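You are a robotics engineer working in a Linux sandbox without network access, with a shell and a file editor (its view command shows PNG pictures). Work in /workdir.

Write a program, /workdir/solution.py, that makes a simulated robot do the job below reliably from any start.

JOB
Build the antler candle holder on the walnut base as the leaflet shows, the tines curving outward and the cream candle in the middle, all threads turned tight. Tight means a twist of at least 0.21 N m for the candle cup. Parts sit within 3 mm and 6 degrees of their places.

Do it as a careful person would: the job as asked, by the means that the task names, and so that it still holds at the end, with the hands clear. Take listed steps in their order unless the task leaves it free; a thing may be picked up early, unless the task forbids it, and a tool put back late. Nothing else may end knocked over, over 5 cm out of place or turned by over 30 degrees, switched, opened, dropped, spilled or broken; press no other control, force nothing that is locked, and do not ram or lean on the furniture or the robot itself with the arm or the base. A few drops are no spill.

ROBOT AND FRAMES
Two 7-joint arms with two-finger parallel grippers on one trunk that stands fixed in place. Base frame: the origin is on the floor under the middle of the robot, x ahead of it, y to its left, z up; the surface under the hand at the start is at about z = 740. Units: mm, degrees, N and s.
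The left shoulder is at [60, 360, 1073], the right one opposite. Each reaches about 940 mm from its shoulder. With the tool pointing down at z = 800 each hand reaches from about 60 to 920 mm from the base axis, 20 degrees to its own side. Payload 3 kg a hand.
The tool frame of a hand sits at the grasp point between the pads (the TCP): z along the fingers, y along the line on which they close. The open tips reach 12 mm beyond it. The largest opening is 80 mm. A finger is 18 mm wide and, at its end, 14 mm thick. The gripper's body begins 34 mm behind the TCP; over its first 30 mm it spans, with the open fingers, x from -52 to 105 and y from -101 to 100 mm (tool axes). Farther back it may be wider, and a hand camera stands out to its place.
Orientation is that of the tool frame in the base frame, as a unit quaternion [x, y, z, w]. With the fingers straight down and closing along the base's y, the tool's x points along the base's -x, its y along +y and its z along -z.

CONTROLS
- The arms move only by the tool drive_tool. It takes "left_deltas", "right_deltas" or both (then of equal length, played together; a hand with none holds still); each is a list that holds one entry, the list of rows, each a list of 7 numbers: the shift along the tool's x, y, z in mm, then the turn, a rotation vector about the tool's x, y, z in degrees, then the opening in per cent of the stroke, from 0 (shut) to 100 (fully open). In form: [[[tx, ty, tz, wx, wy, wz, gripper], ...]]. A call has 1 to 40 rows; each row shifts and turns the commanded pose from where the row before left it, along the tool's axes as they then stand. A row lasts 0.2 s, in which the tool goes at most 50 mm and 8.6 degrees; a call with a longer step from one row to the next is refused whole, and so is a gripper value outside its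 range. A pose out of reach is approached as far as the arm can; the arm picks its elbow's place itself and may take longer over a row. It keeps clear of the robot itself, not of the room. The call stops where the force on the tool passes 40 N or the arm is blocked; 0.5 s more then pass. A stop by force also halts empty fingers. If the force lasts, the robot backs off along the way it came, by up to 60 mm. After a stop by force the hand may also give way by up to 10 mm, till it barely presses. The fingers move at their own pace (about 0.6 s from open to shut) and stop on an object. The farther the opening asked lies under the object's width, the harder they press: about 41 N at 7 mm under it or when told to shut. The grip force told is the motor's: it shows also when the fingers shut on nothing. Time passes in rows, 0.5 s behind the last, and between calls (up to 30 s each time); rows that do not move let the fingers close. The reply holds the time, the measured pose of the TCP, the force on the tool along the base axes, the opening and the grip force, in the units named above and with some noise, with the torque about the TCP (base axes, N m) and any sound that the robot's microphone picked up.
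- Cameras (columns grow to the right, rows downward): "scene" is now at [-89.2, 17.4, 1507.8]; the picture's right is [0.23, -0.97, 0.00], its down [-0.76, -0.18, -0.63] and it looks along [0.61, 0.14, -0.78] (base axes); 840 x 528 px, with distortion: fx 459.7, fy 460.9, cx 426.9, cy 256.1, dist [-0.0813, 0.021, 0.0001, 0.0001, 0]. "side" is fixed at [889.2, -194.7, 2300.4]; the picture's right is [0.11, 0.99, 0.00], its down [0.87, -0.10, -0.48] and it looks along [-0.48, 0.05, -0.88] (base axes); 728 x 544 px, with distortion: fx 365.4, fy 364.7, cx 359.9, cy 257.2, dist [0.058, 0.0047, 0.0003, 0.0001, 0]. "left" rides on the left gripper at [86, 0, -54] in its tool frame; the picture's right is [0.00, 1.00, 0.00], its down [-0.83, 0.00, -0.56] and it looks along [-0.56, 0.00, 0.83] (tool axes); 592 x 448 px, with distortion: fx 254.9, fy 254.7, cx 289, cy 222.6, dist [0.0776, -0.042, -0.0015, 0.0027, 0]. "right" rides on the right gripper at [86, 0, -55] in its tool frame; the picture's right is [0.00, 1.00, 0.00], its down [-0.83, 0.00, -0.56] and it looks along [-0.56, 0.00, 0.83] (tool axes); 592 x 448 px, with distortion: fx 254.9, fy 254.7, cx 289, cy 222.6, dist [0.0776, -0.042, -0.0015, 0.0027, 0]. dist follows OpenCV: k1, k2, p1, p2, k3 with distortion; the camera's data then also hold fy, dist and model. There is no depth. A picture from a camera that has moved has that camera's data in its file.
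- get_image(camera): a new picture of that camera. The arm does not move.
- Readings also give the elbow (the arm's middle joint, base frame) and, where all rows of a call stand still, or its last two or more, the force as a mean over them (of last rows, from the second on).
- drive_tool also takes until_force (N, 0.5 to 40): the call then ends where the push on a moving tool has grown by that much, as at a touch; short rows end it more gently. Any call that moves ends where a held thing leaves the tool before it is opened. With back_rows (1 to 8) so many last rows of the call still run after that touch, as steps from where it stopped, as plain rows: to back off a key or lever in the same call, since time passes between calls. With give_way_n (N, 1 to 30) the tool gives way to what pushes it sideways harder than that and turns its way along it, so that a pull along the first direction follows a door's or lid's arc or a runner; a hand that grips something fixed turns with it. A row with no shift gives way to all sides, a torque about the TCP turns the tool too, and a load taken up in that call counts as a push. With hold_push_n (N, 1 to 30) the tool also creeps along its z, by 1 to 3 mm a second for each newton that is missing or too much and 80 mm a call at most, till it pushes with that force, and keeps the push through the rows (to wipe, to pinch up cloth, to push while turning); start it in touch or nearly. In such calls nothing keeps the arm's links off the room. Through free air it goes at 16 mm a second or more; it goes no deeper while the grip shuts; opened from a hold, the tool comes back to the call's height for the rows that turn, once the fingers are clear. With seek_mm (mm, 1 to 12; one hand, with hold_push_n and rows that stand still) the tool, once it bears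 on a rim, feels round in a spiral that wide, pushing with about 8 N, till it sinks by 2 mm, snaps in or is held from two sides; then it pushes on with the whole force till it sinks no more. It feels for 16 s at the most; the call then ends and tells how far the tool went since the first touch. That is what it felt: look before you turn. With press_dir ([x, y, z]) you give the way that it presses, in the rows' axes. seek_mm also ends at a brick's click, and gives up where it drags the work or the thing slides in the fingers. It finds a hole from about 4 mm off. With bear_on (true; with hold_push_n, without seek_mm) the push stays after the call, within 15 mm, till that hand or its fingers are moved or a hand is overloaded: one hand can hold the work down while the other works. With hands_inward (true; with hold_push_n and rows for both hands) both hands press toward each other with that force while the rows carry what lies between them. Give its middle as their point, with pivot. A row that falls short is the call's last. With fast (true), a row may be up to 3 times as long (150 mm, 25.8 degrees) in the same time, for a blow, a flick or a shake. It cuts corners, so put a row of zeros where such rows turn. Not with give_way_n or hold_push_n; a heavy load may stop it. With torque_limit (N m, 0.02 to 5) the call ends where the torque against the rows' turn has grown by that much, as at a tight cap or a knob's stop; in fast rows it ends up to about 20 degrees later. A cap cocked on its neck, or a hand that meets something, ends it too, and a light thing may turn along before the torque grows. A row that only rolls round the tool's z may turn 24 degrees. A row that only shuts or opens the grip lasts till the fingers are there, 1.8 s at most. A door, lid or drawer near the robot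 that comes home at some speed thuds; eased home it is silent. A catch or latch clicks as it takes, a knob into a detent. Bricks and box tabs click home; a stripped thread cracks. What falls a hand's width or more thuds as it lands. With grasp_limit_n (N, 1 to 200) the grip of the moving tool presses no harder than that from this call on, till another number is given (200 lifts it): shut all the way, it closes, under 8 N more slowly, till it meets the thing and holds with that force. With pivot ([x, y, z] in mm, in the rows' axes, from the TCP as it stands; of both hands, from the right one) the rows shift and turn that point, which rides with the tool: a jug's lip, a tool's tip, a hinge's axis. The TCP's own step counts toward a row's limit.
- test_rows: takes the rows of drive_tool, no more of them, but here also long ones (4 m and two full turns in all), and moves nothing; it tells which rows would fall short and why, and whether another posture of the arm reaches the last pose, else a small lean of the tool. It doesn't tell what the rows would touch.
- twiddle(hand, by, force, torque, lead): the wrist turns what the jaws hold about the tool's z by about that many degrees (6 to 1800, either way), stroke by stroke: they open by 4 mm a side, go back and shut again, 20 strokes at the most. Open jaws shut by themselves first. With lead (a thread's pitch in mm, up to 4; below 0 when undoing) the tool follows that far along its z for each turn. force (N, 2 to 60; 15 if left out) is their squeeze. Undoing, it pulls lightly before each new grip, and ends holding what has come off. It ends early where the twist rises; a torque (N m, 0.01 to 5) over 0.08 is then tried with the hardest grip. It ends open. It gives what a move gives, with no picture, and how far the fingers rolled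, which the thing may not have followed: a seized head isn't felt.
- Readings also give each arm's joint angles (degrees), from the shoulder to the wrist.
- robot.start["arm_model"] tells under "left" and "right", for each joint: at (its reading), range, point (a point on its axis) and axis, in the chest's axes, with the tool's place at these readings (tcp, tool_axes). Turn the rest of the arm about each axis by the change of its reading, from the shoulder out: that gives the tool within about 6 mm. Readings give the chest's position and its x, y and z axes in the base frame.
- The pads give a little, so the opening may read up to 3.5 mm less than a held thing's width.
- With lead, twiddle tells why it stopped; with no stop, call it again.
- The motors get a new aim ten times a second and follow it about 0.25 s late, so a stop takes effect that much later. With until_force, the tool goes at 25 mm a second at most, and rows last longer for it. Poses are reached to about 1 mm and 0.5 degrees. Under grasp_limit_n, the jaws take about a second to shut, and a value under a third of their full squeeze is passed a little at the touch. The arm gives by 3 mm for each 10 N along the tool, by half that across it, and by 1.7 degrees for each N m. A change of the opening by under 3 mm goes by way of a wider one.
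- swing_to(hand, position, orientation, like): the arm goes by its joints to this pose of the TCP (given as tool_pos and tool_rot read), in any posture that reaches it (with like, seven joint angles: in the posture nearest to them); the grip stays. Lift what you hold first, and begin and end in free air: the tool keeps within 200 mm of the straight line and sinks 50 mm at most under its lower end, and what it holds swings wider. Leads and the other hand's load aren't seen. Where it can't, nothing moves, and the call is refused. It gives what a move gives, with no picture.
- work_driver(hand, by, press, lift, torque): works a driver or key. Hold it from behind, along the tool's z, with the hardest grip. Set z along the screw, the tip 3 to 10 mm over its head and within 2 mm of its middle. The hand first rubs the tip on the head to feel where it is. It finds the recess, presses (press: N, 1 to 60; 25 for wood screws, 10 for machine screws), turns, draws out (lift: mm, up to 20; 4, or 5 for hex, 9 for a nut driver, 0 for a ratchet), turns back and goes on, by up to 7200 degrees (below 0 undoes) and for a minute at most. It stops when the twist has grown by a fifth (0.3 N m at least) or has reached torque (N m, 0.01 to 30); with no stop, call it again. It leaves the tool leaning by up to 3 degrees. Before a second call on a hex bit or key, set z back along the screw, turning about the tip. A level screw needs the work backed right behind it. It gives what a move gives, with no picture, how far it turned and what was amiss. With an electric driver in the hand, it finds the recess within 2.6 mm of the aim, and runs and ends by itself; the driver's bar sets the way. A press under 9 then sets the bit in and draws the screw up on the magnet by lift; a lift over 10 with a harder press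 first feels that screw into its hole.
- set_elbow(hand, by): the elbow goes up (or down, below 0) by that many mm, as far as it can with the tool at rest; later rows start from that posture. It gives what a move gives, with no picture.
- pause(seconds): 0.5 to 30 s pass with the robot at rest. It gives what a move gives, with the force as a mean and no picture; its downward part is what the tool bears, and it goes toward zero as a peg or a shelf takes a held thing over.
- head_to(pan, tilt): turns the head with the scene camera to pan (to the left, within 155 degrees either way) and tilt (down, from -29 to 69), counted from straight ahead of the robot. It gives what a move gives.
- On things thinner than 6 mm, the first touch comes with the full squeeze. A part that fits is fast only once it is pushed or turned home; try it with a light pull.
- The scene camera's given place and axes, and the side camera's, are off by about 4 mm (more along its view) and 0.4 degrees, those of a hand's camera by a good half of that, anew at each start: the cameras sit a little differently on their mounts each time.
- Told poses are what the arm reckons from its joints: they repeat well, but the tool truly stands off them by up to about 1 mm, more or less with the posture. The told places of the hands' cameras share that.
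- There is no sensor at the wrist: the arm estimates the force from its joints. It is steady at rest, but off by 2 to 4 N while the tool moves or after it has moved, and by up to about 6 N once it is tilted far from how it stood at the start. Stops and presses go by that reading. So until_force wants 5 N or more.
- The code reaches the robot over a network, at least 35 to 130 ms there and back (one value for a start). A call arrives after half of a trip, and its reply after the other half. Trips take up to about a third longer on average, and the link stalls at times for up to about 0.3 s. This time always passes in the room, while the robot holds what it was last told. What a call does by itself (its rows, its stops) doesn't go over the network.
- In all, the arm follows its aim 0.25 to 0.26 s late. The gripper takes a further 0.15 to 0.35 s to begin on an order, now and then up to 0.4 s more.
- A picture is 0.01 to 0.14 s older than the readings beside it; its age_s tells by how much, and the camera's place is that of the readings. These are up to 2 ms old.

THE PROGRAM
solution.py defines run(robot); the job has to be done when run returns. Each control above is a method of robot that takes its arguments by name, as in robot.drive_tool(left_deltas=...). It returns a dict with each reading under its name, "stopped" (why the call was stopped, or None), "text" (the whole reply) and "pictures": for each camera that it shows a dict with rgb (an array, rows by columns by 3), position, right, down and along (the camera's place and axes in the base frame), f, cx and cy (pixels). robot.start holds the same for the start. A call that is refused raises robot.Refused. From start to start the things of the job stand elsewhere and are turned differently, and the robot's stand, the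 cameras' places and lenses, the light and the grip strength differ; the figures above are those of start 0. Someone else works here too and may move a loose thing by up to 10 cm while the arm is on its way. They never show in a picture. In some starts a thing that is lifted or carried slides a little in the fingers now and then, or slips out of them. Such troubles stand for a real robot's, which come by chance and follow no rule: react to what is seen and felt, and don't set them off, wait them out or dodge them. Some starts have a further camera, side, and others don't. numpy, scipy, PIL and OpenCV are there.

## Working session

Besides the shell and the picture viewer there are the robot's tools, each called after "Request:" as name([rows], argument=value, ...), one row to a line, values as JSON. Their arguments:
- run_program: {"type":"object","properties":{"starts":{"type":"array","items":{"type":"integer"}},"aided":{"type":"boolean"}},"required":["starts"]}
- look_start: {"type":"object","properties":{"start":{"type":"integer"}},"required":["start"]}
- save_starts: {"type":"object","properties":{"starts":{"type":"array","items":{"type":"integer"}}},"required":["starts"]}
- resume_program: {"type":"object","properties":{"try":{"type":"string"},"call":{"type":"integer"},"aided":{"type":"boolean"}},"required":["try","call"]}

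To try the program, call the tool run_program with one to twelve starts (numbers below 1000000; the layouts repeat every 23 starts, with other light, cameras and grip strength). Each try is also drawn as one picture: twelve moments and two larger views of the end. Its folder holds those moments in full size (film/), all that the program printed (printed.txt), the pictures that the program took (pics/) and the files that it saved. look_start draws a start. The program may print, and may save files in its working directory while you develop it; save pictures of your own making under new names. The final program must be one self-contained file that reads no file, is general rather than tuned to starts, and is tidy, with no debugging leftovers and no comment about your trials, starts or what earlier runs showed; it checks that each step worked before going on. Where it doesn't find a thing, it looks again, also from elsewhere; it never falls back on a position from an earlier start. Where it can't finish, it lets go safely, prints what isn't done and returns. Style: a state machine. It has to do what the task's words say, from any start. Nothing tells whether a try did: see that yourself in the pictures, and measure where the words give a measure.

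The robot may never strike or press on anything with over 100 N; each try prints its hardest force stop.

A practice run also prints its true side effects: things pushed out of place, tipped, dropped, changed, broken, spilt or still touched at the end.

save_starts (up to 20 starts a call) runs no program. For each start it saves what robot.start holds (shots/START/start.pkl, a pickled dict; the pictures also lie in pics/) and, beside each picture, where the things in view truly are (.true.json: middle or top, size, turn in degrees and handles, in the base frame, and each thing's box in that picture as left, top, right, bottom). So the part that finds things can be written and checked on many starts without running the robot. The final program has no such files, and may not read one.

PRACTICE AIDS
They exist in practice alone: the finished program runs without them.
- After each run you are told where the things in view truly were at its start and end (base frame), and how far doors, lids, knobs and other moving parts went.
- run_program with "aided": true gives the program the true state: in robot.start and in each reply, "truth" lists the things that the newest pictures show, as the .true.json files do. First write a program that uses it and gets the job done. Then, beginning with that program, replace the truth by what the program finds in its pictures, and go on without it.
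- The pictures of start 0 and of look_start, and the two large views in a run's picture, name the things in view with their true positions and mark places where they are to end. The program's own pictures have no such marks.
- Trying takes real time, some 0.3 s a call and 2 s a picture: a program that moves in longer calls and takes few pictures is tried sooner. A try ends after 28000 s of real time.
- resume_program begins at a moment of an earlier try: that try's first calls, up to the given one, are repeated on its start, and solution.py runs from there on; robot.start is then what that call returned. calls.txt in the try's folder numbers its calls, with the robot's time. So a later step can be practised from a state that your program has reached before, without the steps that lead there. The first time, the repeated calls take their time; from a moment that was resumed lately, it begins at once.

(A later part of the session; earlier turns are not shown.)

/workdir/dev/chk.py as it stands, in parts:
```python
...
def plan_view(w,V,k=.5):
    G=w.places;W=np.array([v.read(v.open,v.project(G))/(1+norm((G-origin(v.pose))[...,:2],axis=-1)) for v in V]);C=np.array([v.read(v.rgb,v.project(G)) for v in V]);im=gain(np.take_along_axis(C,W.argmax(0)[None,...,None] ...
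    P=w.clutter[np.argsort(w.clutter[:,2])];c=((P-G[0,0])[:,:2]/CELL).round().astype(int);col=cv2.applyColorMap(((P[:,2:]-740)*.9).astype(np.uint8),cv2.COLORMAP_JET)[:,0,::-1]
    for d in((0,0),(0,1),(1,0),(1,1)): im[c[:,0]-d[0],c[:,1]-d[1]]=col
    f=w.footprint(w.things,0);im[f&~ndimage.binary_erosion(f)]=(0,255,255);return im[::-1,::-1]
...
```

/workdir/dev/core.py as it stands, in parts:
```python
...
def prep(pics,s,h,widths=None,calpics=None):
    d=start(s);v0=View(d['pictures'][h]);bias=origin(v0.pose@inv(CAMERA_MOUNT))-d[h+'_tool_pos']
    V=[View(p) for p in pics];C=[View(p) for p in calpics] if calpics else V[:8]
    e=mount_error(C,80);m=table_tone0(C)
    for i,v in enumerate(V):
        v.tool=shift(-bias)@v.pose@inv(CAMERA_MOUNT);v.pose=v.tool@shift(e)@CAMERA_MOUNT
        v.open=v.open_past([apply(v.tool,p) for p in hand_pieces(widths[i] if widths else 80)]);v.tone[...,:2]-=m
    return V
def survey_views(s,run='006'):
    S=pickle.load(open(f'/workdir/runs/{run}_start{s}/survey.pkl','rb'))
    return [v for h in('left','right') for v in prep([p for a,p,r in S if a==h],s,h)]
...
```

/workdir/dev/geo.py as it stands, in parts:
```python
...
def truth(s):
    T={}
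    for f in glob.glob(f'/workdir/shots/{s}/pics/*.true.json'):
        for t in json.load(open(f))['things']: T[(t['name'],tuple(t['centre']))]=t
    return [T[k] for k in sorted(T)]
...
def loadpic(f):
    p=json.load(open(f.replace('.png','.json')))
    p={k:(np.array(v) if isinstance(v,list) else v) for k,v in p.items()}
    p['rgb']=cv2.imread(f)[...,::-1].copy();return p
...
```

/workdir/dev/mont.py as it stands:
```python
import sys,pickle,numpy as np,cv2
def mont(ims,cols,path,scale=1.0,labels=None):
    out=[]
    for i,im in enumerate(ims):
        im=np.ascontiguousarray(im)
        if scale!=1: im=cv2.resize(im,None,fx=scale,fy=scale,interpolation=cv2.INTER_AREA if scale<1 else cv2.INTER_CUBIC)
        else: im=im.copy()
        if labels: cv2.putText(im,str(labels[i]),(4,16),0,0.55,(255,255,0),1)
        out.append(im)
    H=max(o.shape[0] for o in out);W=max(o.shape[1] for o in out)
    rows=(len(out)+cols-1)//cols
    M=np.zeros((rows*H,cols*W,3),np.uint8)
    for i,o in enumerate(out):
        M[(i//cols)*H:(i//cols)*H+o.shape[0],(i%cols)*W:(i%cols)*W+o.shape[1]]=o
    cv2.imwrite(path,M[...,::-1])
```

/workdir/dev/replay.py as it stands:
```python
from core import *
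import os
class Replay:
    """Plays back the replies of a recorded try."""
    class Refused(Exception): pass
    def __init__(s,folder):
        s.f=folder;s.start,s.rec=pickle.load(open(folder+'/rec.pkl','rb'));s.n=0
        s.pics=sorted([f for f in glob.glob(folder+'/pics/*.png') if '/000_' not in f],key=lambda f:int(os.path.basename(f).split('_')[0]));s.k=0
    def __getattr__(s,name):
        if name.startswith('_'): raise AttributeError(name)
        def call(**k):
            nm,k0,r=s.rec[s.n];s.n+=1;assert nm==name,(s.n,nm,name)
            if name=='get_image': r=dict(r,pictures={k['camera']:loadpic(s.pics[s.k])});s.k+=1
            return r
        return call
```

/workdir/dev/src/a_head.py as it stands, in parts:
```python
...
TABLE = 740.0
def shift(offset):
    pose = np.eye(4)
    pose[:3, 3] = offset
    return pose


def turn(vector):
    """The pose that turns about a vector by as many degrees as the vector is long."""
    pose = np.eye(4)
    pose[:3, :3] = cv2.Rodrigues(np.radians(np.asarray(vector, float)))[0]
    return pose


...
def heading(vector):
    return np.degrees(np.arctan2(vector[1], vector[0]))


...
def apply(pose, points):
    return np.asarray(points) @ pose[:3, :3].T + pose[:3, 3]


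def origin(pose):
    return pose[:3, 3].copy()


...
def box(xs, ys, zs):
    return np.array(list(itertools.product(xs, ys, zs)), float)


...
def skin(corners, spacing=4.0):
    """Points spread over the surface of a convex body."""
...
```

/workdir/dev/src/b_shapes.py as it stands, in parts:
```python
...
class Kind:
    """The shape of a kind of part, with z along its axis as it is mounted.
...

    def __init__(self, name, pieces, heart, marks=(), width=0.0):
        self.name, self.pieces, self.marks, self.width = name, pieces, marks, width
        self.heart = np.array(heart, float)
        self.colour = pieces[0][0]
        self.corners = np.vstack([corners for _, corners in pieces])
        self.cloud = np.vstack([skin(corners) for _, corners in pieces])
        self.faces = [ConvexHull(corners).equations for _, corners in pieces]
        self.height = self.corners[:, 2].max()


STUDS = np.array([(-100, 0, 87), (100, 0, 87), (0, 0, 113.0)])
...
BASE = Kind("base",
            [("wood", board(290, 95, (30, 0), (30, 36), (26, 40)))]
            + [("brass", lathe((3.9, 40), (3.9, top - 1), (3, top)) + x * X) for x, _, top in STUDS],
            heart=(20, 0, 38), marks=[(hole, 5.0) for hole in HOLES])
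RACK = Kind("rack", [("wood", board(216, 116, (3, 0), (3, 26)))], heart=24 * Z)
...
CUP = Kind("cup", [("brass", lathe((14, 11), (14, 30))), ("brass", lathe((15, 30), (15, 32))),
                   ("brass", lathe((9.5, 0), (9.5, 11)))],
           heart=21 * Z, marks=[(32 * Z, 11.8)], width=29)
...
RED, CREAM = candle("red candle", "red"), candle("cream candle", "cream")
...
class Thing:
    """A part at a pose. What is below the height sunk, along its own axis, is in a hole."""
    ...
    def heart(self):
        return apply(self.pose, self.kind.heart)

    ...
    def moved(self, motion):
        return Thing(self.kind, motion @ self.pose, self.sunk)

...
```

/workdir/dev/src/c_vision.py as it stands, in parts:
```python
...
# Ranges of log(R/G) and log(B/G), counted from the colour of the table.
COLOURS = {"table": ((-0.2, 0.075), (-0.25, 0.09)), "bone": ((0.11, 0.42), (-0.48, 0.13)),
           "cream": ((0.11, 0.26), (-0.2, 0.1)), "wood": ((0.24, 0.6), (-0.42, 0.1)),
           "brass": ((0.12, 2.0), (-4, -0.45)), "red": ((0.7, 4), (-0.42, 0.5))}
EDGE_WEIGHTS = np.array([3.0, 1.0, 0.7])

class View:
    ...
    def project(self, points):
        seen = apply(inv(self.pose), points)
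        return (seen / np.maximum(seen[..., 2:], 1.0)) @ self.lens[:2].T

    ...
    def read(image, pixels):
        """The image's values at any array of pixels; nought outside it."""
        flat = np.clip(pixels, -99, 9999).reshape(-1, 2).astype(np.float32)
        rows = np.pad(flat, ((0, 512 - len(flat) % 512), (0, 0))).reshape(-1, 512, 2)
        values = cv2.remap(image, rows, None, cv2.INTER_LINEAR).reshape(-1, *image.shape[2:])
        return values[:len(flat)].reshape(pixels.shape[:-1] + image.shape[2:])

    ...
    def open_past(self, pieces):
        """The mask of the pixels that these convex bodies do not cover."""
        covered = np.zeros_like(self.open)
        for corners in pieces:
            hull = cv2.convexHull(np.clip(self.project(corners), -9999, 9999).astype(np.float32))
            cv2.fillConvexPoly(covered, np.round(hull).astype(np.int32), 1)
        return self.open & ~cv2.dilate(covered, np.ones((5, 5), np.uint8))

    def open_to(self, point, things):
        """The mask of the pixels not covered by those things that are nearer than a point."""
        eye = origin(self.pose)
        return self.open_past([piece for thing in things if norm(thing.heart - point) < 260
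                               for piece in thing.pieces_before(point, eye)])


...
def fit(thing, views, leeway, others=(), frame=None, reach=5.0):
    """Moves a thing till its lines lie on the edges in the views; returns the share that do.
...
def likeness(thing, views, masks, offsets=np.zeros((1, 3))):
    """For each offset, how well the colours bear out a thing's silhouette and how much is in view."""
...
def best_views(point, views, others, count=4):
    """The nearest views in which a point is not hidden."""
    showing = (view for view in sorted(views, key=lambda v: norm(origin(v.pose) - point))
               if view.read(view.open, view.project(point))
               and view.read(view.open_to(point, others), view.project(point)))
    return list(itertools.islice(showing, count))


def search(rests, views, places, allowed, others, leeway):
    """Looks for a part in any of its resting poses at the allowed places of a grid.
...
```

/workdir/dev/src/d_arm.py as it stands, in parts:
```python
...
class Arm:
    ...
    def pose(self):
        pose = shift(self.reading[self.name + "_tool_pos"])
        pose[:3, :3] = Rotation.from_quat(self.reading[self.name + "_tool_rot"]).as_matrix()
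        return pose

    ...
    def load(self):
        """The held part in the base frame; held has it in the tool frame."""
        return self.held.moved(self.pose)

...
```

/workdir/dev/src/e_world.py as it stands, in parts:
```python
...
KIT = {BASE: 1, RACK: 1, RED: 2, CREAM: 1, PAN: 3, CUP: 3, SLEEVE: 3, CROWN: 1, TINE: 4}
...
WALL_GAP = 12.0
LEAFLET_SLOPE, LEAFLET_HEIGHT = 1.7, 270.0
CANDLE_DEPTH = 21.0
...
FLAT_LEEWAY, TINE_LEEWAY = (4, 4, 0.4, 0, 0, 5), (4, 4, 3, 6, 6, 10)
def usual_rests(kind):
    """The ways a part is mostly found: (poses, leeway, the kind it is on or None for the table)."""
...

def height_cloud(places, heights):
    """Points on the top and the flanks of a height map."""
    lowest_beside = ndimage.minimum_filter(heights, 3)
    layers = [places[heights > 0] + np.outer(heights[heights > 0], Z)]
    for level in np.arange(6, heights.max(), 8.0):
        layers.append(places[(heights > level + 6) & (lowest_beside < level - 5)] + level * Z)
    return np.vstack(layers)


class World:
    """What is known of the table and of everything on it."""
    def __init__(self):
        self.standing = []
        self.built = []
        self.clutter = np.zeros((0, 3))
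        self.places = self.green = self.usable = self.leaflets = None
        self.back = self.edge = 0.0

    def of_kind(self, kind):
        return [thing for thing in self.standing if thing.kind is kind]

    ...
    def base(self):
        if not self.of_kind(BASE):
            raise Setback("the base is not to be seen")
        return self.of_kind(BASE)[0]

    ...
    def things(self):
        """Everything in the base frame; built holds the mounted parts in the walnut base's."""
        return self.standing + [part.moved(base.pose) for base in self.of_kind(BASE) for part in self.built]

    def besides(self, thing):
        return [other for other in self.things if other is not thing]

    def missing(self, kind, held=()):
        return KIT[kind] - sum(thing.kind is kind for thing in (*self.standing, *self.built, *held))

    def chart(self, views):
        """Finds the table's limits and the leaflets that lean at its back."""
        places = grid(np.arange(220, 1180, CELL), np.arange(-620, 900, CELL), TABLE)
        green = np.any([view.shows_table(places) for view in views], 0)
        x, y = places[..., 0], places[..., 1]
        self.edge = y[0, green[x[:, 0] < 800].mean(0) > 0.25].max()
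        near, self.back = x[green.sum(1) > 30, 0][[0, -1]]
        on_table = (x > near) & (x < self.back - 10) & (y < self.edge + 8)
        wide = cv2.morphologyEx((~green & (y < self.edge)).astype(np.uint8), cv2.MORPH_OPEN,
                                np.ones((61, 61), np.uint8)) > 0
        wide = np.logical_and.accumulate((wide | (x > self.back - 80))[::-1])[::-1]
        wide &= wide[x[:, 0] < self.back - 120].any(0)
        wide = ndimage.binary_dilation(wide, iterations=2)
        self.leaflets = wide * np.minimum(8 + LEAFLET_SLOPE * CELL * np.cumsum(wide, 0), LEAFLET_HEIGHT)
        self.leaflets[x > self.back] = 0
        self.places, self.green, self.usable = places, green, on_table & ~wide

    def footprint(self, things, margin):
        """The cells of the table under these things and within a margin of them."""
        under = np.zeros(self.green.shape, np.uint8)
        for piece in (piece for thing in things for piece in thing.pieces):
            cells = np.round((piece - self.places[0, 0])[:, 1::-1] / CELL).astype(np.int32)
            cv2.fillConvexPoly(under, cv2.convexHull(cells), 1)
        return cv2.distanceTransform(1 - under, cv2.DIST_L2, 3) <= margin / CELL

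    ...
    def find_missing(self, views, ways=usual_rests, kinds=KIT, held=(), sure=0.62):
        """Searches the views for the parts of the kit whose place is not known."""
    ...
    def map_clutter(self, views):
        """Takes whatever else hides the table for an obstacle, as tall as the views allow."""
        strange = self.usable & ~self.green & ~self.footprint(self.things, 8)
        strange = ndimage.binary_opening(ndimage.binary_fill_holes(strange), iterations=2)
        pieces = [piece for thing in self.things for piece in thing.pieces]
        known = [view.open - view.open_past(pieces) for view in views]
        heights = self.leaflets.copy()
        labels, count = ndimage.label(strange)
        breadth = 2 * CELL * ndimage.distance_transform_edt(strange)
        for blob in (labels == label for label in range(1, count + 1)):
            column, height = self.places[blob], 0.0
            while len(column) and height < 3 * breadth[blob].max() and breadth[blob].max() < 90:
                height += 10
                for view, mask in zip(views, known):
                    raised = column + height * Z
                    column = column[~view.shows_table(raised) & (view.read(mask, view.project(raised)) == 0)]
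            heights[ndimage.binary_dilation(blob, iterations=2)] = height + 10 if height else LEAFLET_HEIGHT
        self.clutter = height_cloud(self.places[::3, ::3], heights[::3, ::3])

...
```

```bash
cd /workdir && cat > dev/chk2.py <<'EOF'
import os;os.environ['OMP_NUM_THREADS']=os.environ['OPENBLAS_NUM_THREADS']='1'
from replay import *
from chk import plan_view
def views_of(s):
    F=sorted(glob.glob(f'/workdir/runs/01[01]_start{s}/rec.pkl'))
    if not F: return survey_views(s)
    R=Replay(os.path.dirname(F[0]));P=[(f,loadpic(f)) for f in R.pics[1:]]
    return [v for h in('left','right') for v in prep([p for f,p in P if h in f],s,h)]
if __name__=='__main__':
  for s in map(int,sys.argv[1:]):
    V=views_of(s);w=World();t0=time.time();w.chart(V);w.find_missing(V);w.map_clutter(V)
    T=truth(s);bad=[]
    for t in w.standing:
        ctr=apply(t.pose,(t.kind.corners.min(0)+t.kind.corners.max(0))/2);d=min([norm(ctr-x['centre']) for x in T if x['name'].endswith(t.kind.name.split()[-1])]+[999])
        if (d>6 and t.kind not in(CUP,RACK)) or t.conf<.7: bad.append('%s c%.2f e%.0f %s'%(t.kind.name,t.conf,d,t.heart.round()))
    print(s,'%.0fs'%(time.time()-t0),w.edge,bad,'MISSING',[k.name for k in KIT if w.missing(k)],flush=True)
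    cv2.imwrite('v/plan%02d.png'%(s%23),plan_view(w,V)[...,::-1])
    w.standing=[(t.kind.name,t.pose,t.sunk) for t in w.standing];pickle.dump(w.__dict__,open('/workdir/v/world%02d.pkl'%s,'wb'))
EOF
(python dev/chk2.py $(seq 0 2 21) & python dev/chk2.py $(seq 1 2 21); wait) | sort -n; python -c "
import sys;sys.path.insert(0,'dev')
import glob,cv2
from mont import mont
F=sorted(glob.glob('v/plan*.png'))[8:20];mont([cv2.imread(f)[40:,40:,::-1] for f in F],3,'v/a.png',1,F)"
```

```text
0 12s 542.5 [] MISSING ['red candle']
1 10s 545.0 ['tine c0.64 e6 [713. 475. 793.]'] MISSING []
2 10s 540.0 [] MISSING []
3 10s 540.0 ['red candle c0.70 e3 [740. 275. 785.]'] MISSING []
4 13s 540.0 [] MISSING ['tine']
5 10s 542.5 ['red candle c0.66 e1 [792. 415. 785.]', 'tine c0.68 e2 [806. 527. 749.]'] MISSING []
6 11s 592.5 [] MISSING []
7 13s 592.5 [] MISSING ['tine']
8 9s 540.0 [] MISSING []
9 9s 542.5 [] MISSING ['tine']
10 10s 595.0 ['tine c0.71 e97 [735. 403. 788.]'] MISSING []
11 10s 640.0 ['red candle c0.64 e2 [776. 374. 785.]', 'tine c0.69 e3 [679. 626. 748.]'] MISSING []
12 9s 540.0 ['tine c0.69 e3 [731. 531. 748.]'] MISSING ['cup']
13 10s 545.0 [] MISSING []
14 9s 547.5 [] MISSING []
15 11s 542.5 [] MISSING ['tine']
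16 10s 542.5 ['rack c0.67 e999 [593. 451. 764.]'] MISSING []
17 15s 592.5 [] MISSING ['base']
18 12s 542.5 [] MISSING []
19 12s 740.0 [] MISSING []
20 11s 540.0 ['tine c0.80 e10 [716. 519. 749.]'] MISSING []
21 17s 645.0 [] MISSING ['tine']
```

View /workdir/v/a.png

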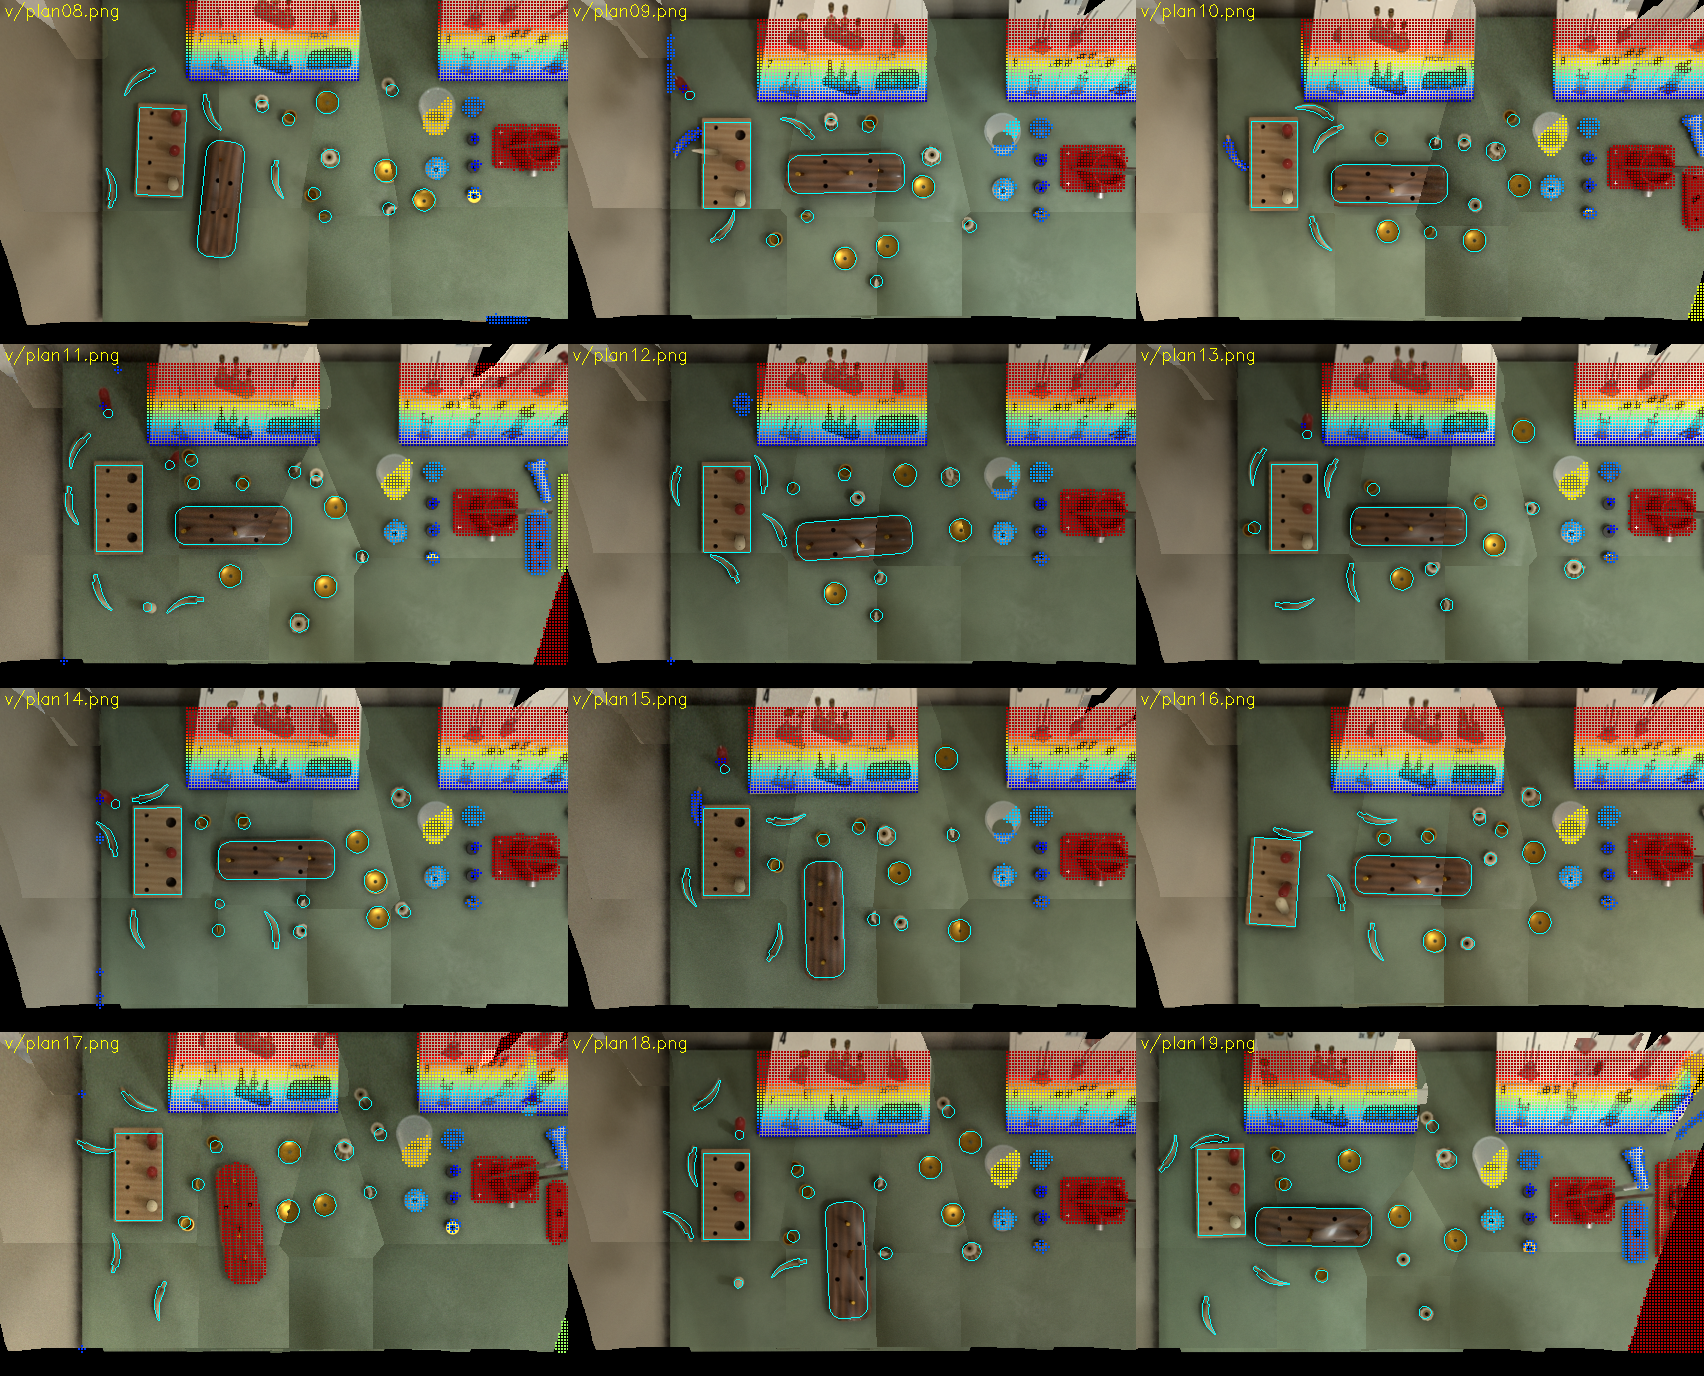

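```bash
cd /workdir && cat > dev/m4.py <<'EOF'
from chk2 import *
KN={k.name:k for k in KIT}
def loadw(s):
    w=World();w.__dict__.update(pickle.load(open('/workdir/v/world%02d.pkl'%s,'rb')));w.standing=[Thing(KN[n],p,u) for n,p,u in w.standing];return w
if __name__=='__main__':
  R={}
  for s in range(22):
    V=views_of(s);w=loadw(s)
    if s==17: w.standing.append(Thing(BASE,shift((597,196,740))@turn(6*Z)))
    if s==12: w.standing.append(Thing(CUP,shift((913,364,740))))
    if s==0: w.standing.append(Thing(RED,shift((923,380,740))))
    for t in w.standing:
        for v in best_views(t.heart,V,w.besides(t)):
            m=cv2.erode((v.open-v.open_past(t.pieces)),np.ones((9,9),np.uint8))&v.open_to(t.heart,w.besides(t))
            if m.sum()>8:
                q=np.percentile(v.tone[m>0],[15,50,85],axis=0);R.setdefault(t.kind.name,[]).append(q)
                if t is w.standing[-1] and s in(0,12,17): print(s,t.kind.name,q.T.ravel())
    if s in(0,12,17):
        t=w.standing[-1];near=best_views(t.heart,V,w.besides(t));print(fit(t,near,FLAT_LEEWAY,w.things),likeness(t,near,[v.open_to(t.heart,w.besides(t)) for v in near]))
    for v in V:
        G=w.places[w.green&~w.footprint(w.things,40)&(w.places[...,1]>w.edge-780)&(w.places[...,1]<w.edge-10)&(w.places[...,0]<800)];px=v.project(G);R.setdefault('table',[]).append(np.percentile(v.read(v.tone,px)[v.read(v.open,px)>0],[2,50,96],axis=0))
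  for k,q in R.items():
    q=np.array(q);print(k,'a lo',np.percentile(q[:,0,0],[2,50]),'med',np.percentile(q[:,1,0],[0,50,100]),'hi',np.percentile(q[:,2,0],[50,98]),'| b lo',np.percentile(q[:,0,1],[2,50]),'med',np.percentile(q[:,1,1],[0,50,100]),'hi',np.percentile(q[:,2,1],[50,98]),'L',np.percentile(q[:,1,2],[2,50,98]))
EOF
python dev/m4.py
```

```text
0 red candle [ 1.01  1.24  1.38 -0.11 -0.02  0.04  2.44  2.63  2.92]
0 red candle [ 0.63  1.14  1.28 -0.08  0.02  0.09  2.31  2.52  2.9 ]
0 red candle [ 1.04  1.29  1.37 -0.08  0.01  0.06  2.24  2.44  2.6 ]
0 red candle [0.14 0.15 0.15 0.1  0.11 0.11 4.72 4.78 4.82]
0.5378830091371523 (array([0.61]), array([2.49]))
12 cup [ 0.32  0.72  0.89 -0.98 -0.83 -0.7   2.51  2.78  3.66]
12 cup [ 0.28  0.35  0.72 -1.35 -0.98 -0.69  2.6   3.4   3.68]
12 cup [0.14 0.14 0.14 0.12 0.13 0.13 4.65 4.7  4.72]
12 cup [ 0.27  0.34  0.67 -1.37 -1.01 -0.63  2.9   3.44  3.84]
0.5874229527333974 (array([0.62]), array([3.19]))
17 base [ 0.32  0.37  0.41 -0.13 -0.07  0.01  3.78  3.94  4.12]
17 base [ 0.34  0.38  0.42 -0.17 -0.1  -0.02  3.77  3.91  4.05]
17 base [ 0.28  0.34  0.39 -0.22 -0.04  0.05  3.49  3.99  4.18]
17 base [ 0.38  0.41  0.45 -0.26 -0.15 -0.09  3.47  3.69  3.83]
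0.8754164260128587 (array([0.71]), array([2.85]))
base a lo [0.23 0.33] med [0.32 0.38 0.42] hi [0.42 0.45] | b lo [-0.26 -0.17] med [-0.17 -0.1  -0.01] hi [-0.01  0.11] L [3.48 3.77 4.  ]
rack a lo [0.29 0.3 ] med [0.31 0.32 0.35] hi [0.34 0.37] | b lo [-0.26 -0.18] med [-0.22 -0.15 -0.13] hi [-0.11 -0.1 ] L [3.91 4.18 4.37]
red candle a lo [0.35 0.93] med [0.15 1.19 1.32] hi [1.29 1.42] | b lo [-0.26 -0.16] med [-0.18 -0.07  0.11] hi [0.04 0.11] L [2.6  3.05 3.47]
cream candle a lo [0.12 0.16] med [0.14 0.17 0.19] hi [0.22 0.27] | b lo [-0.14 -0.07] med [-0.07 -0.02  0.03] hi [0.   0.04] L [4.19 4.49 4.78]
pan a lo [0.31 0.38] med [0.33 0.41 0.44] hi [0.43 0.46] | b lo [-1.38 -1.25] med [-1.29 -1.13 -0.84] hi [-0.91 -0.74] L [3.88 4.16 4.6 ]
cup a lo [0.22 0.29] med [0.14 0.5  0.72] hi [0.75 0.94] | b lo [-1.67 -1.38] med [-1.49 -1.11  0.13] hi [-0.75 -0.54] L [3.15 3.51 4.04]
sleeve a lo [0.15 0.16] med [0.17 0.21 0.27] hi [0.25 0.28] | b lo [-0.33 -0.21] med [-0.33 -0.09  0.01] hi [0.04 0.08] L [3.66 4.26 4.64]
crown a lo [0.15 0.16] med [0.18 0.21 0.23] hi [0.26 0.28] | b lo [-0.24 -0.16] med [-0.1  -0.05  0.03] hi [0.06 0.08] L [4.13 4.43 4.7 ]
tine a lo [0.16 0.19] med [0.15 0.24 1.17] hi [0.29 0.35] | b lo [-0.31 -0.19] med [-0.25 -0.12  0.09] hi [-0.05  0.01] L [3.67 4.15 4.47]
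table a lo [-0.03 -0.02] med [-0.01 -0.    0.  ] hi [0.02 0.03] | b lo [-0.11 -0.05] med [-0.02 -0.    0.02] hi [0.03 0.05] L [4.1  4.35 4.55]
```

```bash
cd /workdir && cat > dev/ed.py <<'EOF'
import glob
def sub(f,a,b):
    f=glob.glob('/workdir/dev/src/'+f+'*')[0] if len(f)==1 else f
    s=open(f).read();assert s.count(a)==1,(f,a,s.count(a));open(f,'w').write(s.replace(a,b))
def span(f,a,z,b):
    """replace from the text a up to (not including) the text z"""
    f=glob.glob('/workdir/dev/src/'+f+'*')[0] if len(f)==1 else f
    s=open(f).read();assert s.count(a)==1,(f,a,s.count(a));i=s.index(a);j=s.index(z,i+1) if z else len(s);open(f,'w').write(s[:i]+b+s[j:])
EOF
cd dev && python - <<'EOF'
from ed import *
span('c','COLOURS = {','EDGE_WEIGHTS','''COLOURS = {"table": ((-0.2, 0.07), (-0.25, 0.1)), "bone": ((0.1, 0.32), (-0.48, 0.13)),
           "cream": ((0.1, 0.26), (-0.2, 0.1)), "wood": ((0.24, 0.6), (-0.42, 0.12)),
           "brass": ((0.12, 2.0), (-4, -0.45)), "red": ((0.6, 4), (-0.42, 0.5))}
''')
sub('c','''for thing in things if norm(thing.heart - point) < 260
''','''for thing in things
                               if norm(thing.heart - point) < 200 + thing.kind.radius
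''')
sub('b','marks=(), width=0.0):','marks=(), width=0.0, spacing=4.0):')
sub('b','[skin(corners) for','[skin(corners, spacing) for')
sub('b','''        self.height = self.corners[:, 2].max()
''','''        self.height = self.corners[:, 2].max()
        self.radius = norm(self.corners - self.heart, axis=1).max()
''')
sub('e','LEAFLET_SLOPE, LEAFLET_HEIGHT = 1.7, 270.0','LEAFLET_LEAN, LEAFLET_HEIGHT = 155.0, 270.0')
sub('e','''def height_cloud(''','''def leaflet(front, back, sides):
    """A leaflet on its stand, as a wedge."""
    corners = np.vstack([box((front, back), sides, (0, 8)),
                         box((front + LEAFLET_LEAN, back), sides, (LEAFLET_HEIGHT,))])
    return Thing(Kind("leaflet", [("paper", corners)], corners.mean(0), spacing=7.0), shift(TABLE * Z))


def height_cloud(''')
sub('e','''        self.clutter = np.zeros((0, 3))
        self.places = self.green = self.usable = self.leaflets = None''','''        self.leaflets = []
        self.clutter = np.zeros((0, 3))
        self.places = self.green = self.usable = None''')
sub('e','''        return self.standing + [part.moved(base.pose) for base in self.of_kind(BASE) for part in self.built]
''','''        mounted = [part.moved(base.pose) for base in self.of_kind(BASE) for part in self.built]
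        return self.standing + mounted + self.leaflets
''')
span('e','        wide = cv2.morphologyEx(','    def footprint','''        self.places, self.green, self.usable = places, green, on_table
        broad = cv2.morphologyEx((~green & (y < self.edge)).astype(np.uint8), cv2.MORPH_OPEN,
                                 np.ones((61, 61), np.uint8)) > 0
        fronts = np.where(broad | (x > self.back - 80), 0, x).max(0)
        labels, count = ndimage.label(fronts < self.back - 120)
        self.leaflets = [leaflet(np.percentile(fronts[span], 70) - 5, self.back, y[0, span][[0, -1]] + (-4, 4))
                         for span in (labels == label for label in range(1, count + 1))]

''')
sub('e','heights = self.leaflets.copy()','heights = np.zeros(strange.shape)')
sub('e','''        pieces = [piece for thing in self.things for piece in thing.pieces]
''','''        pieces = [piece for thing in self.things if thing not in self.leaflets for piece in thing.pieces]
''')
EOF
cat > m5.py <<'EOF'
from m4 import *
V=views_of(17);w=World();w.chart(V)
for rests,lee,sup in usual_rests(BASE):
    for c,t in search(rests,V,w.places,w.usable,w.things,lee): print(round(c,2),origin(t.pose),heading(t.pose[:3,0]))
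ims=[]
for s in(9,15,8):
    V=views_of(s);ims+=[cv2.applyColorMap(np.clip((cv2.GaussianBlur(v.tone[...,0]+.5*v.tone[...,1],(0,0),1.2)+.05)*1000,0,255).astype(np.uint8),cv2.COLORMAP_JET)[::-1,::-1,::-1] for v in V[4:7]]
mont(ims,3,'../v/a.png',.6)
EOF
python m5.py
```

```text
0.35 [557.67 191.9  739.96] 6.240692178892426
0.35 [557.37 191.82 739.99] 6.263411536180783
```

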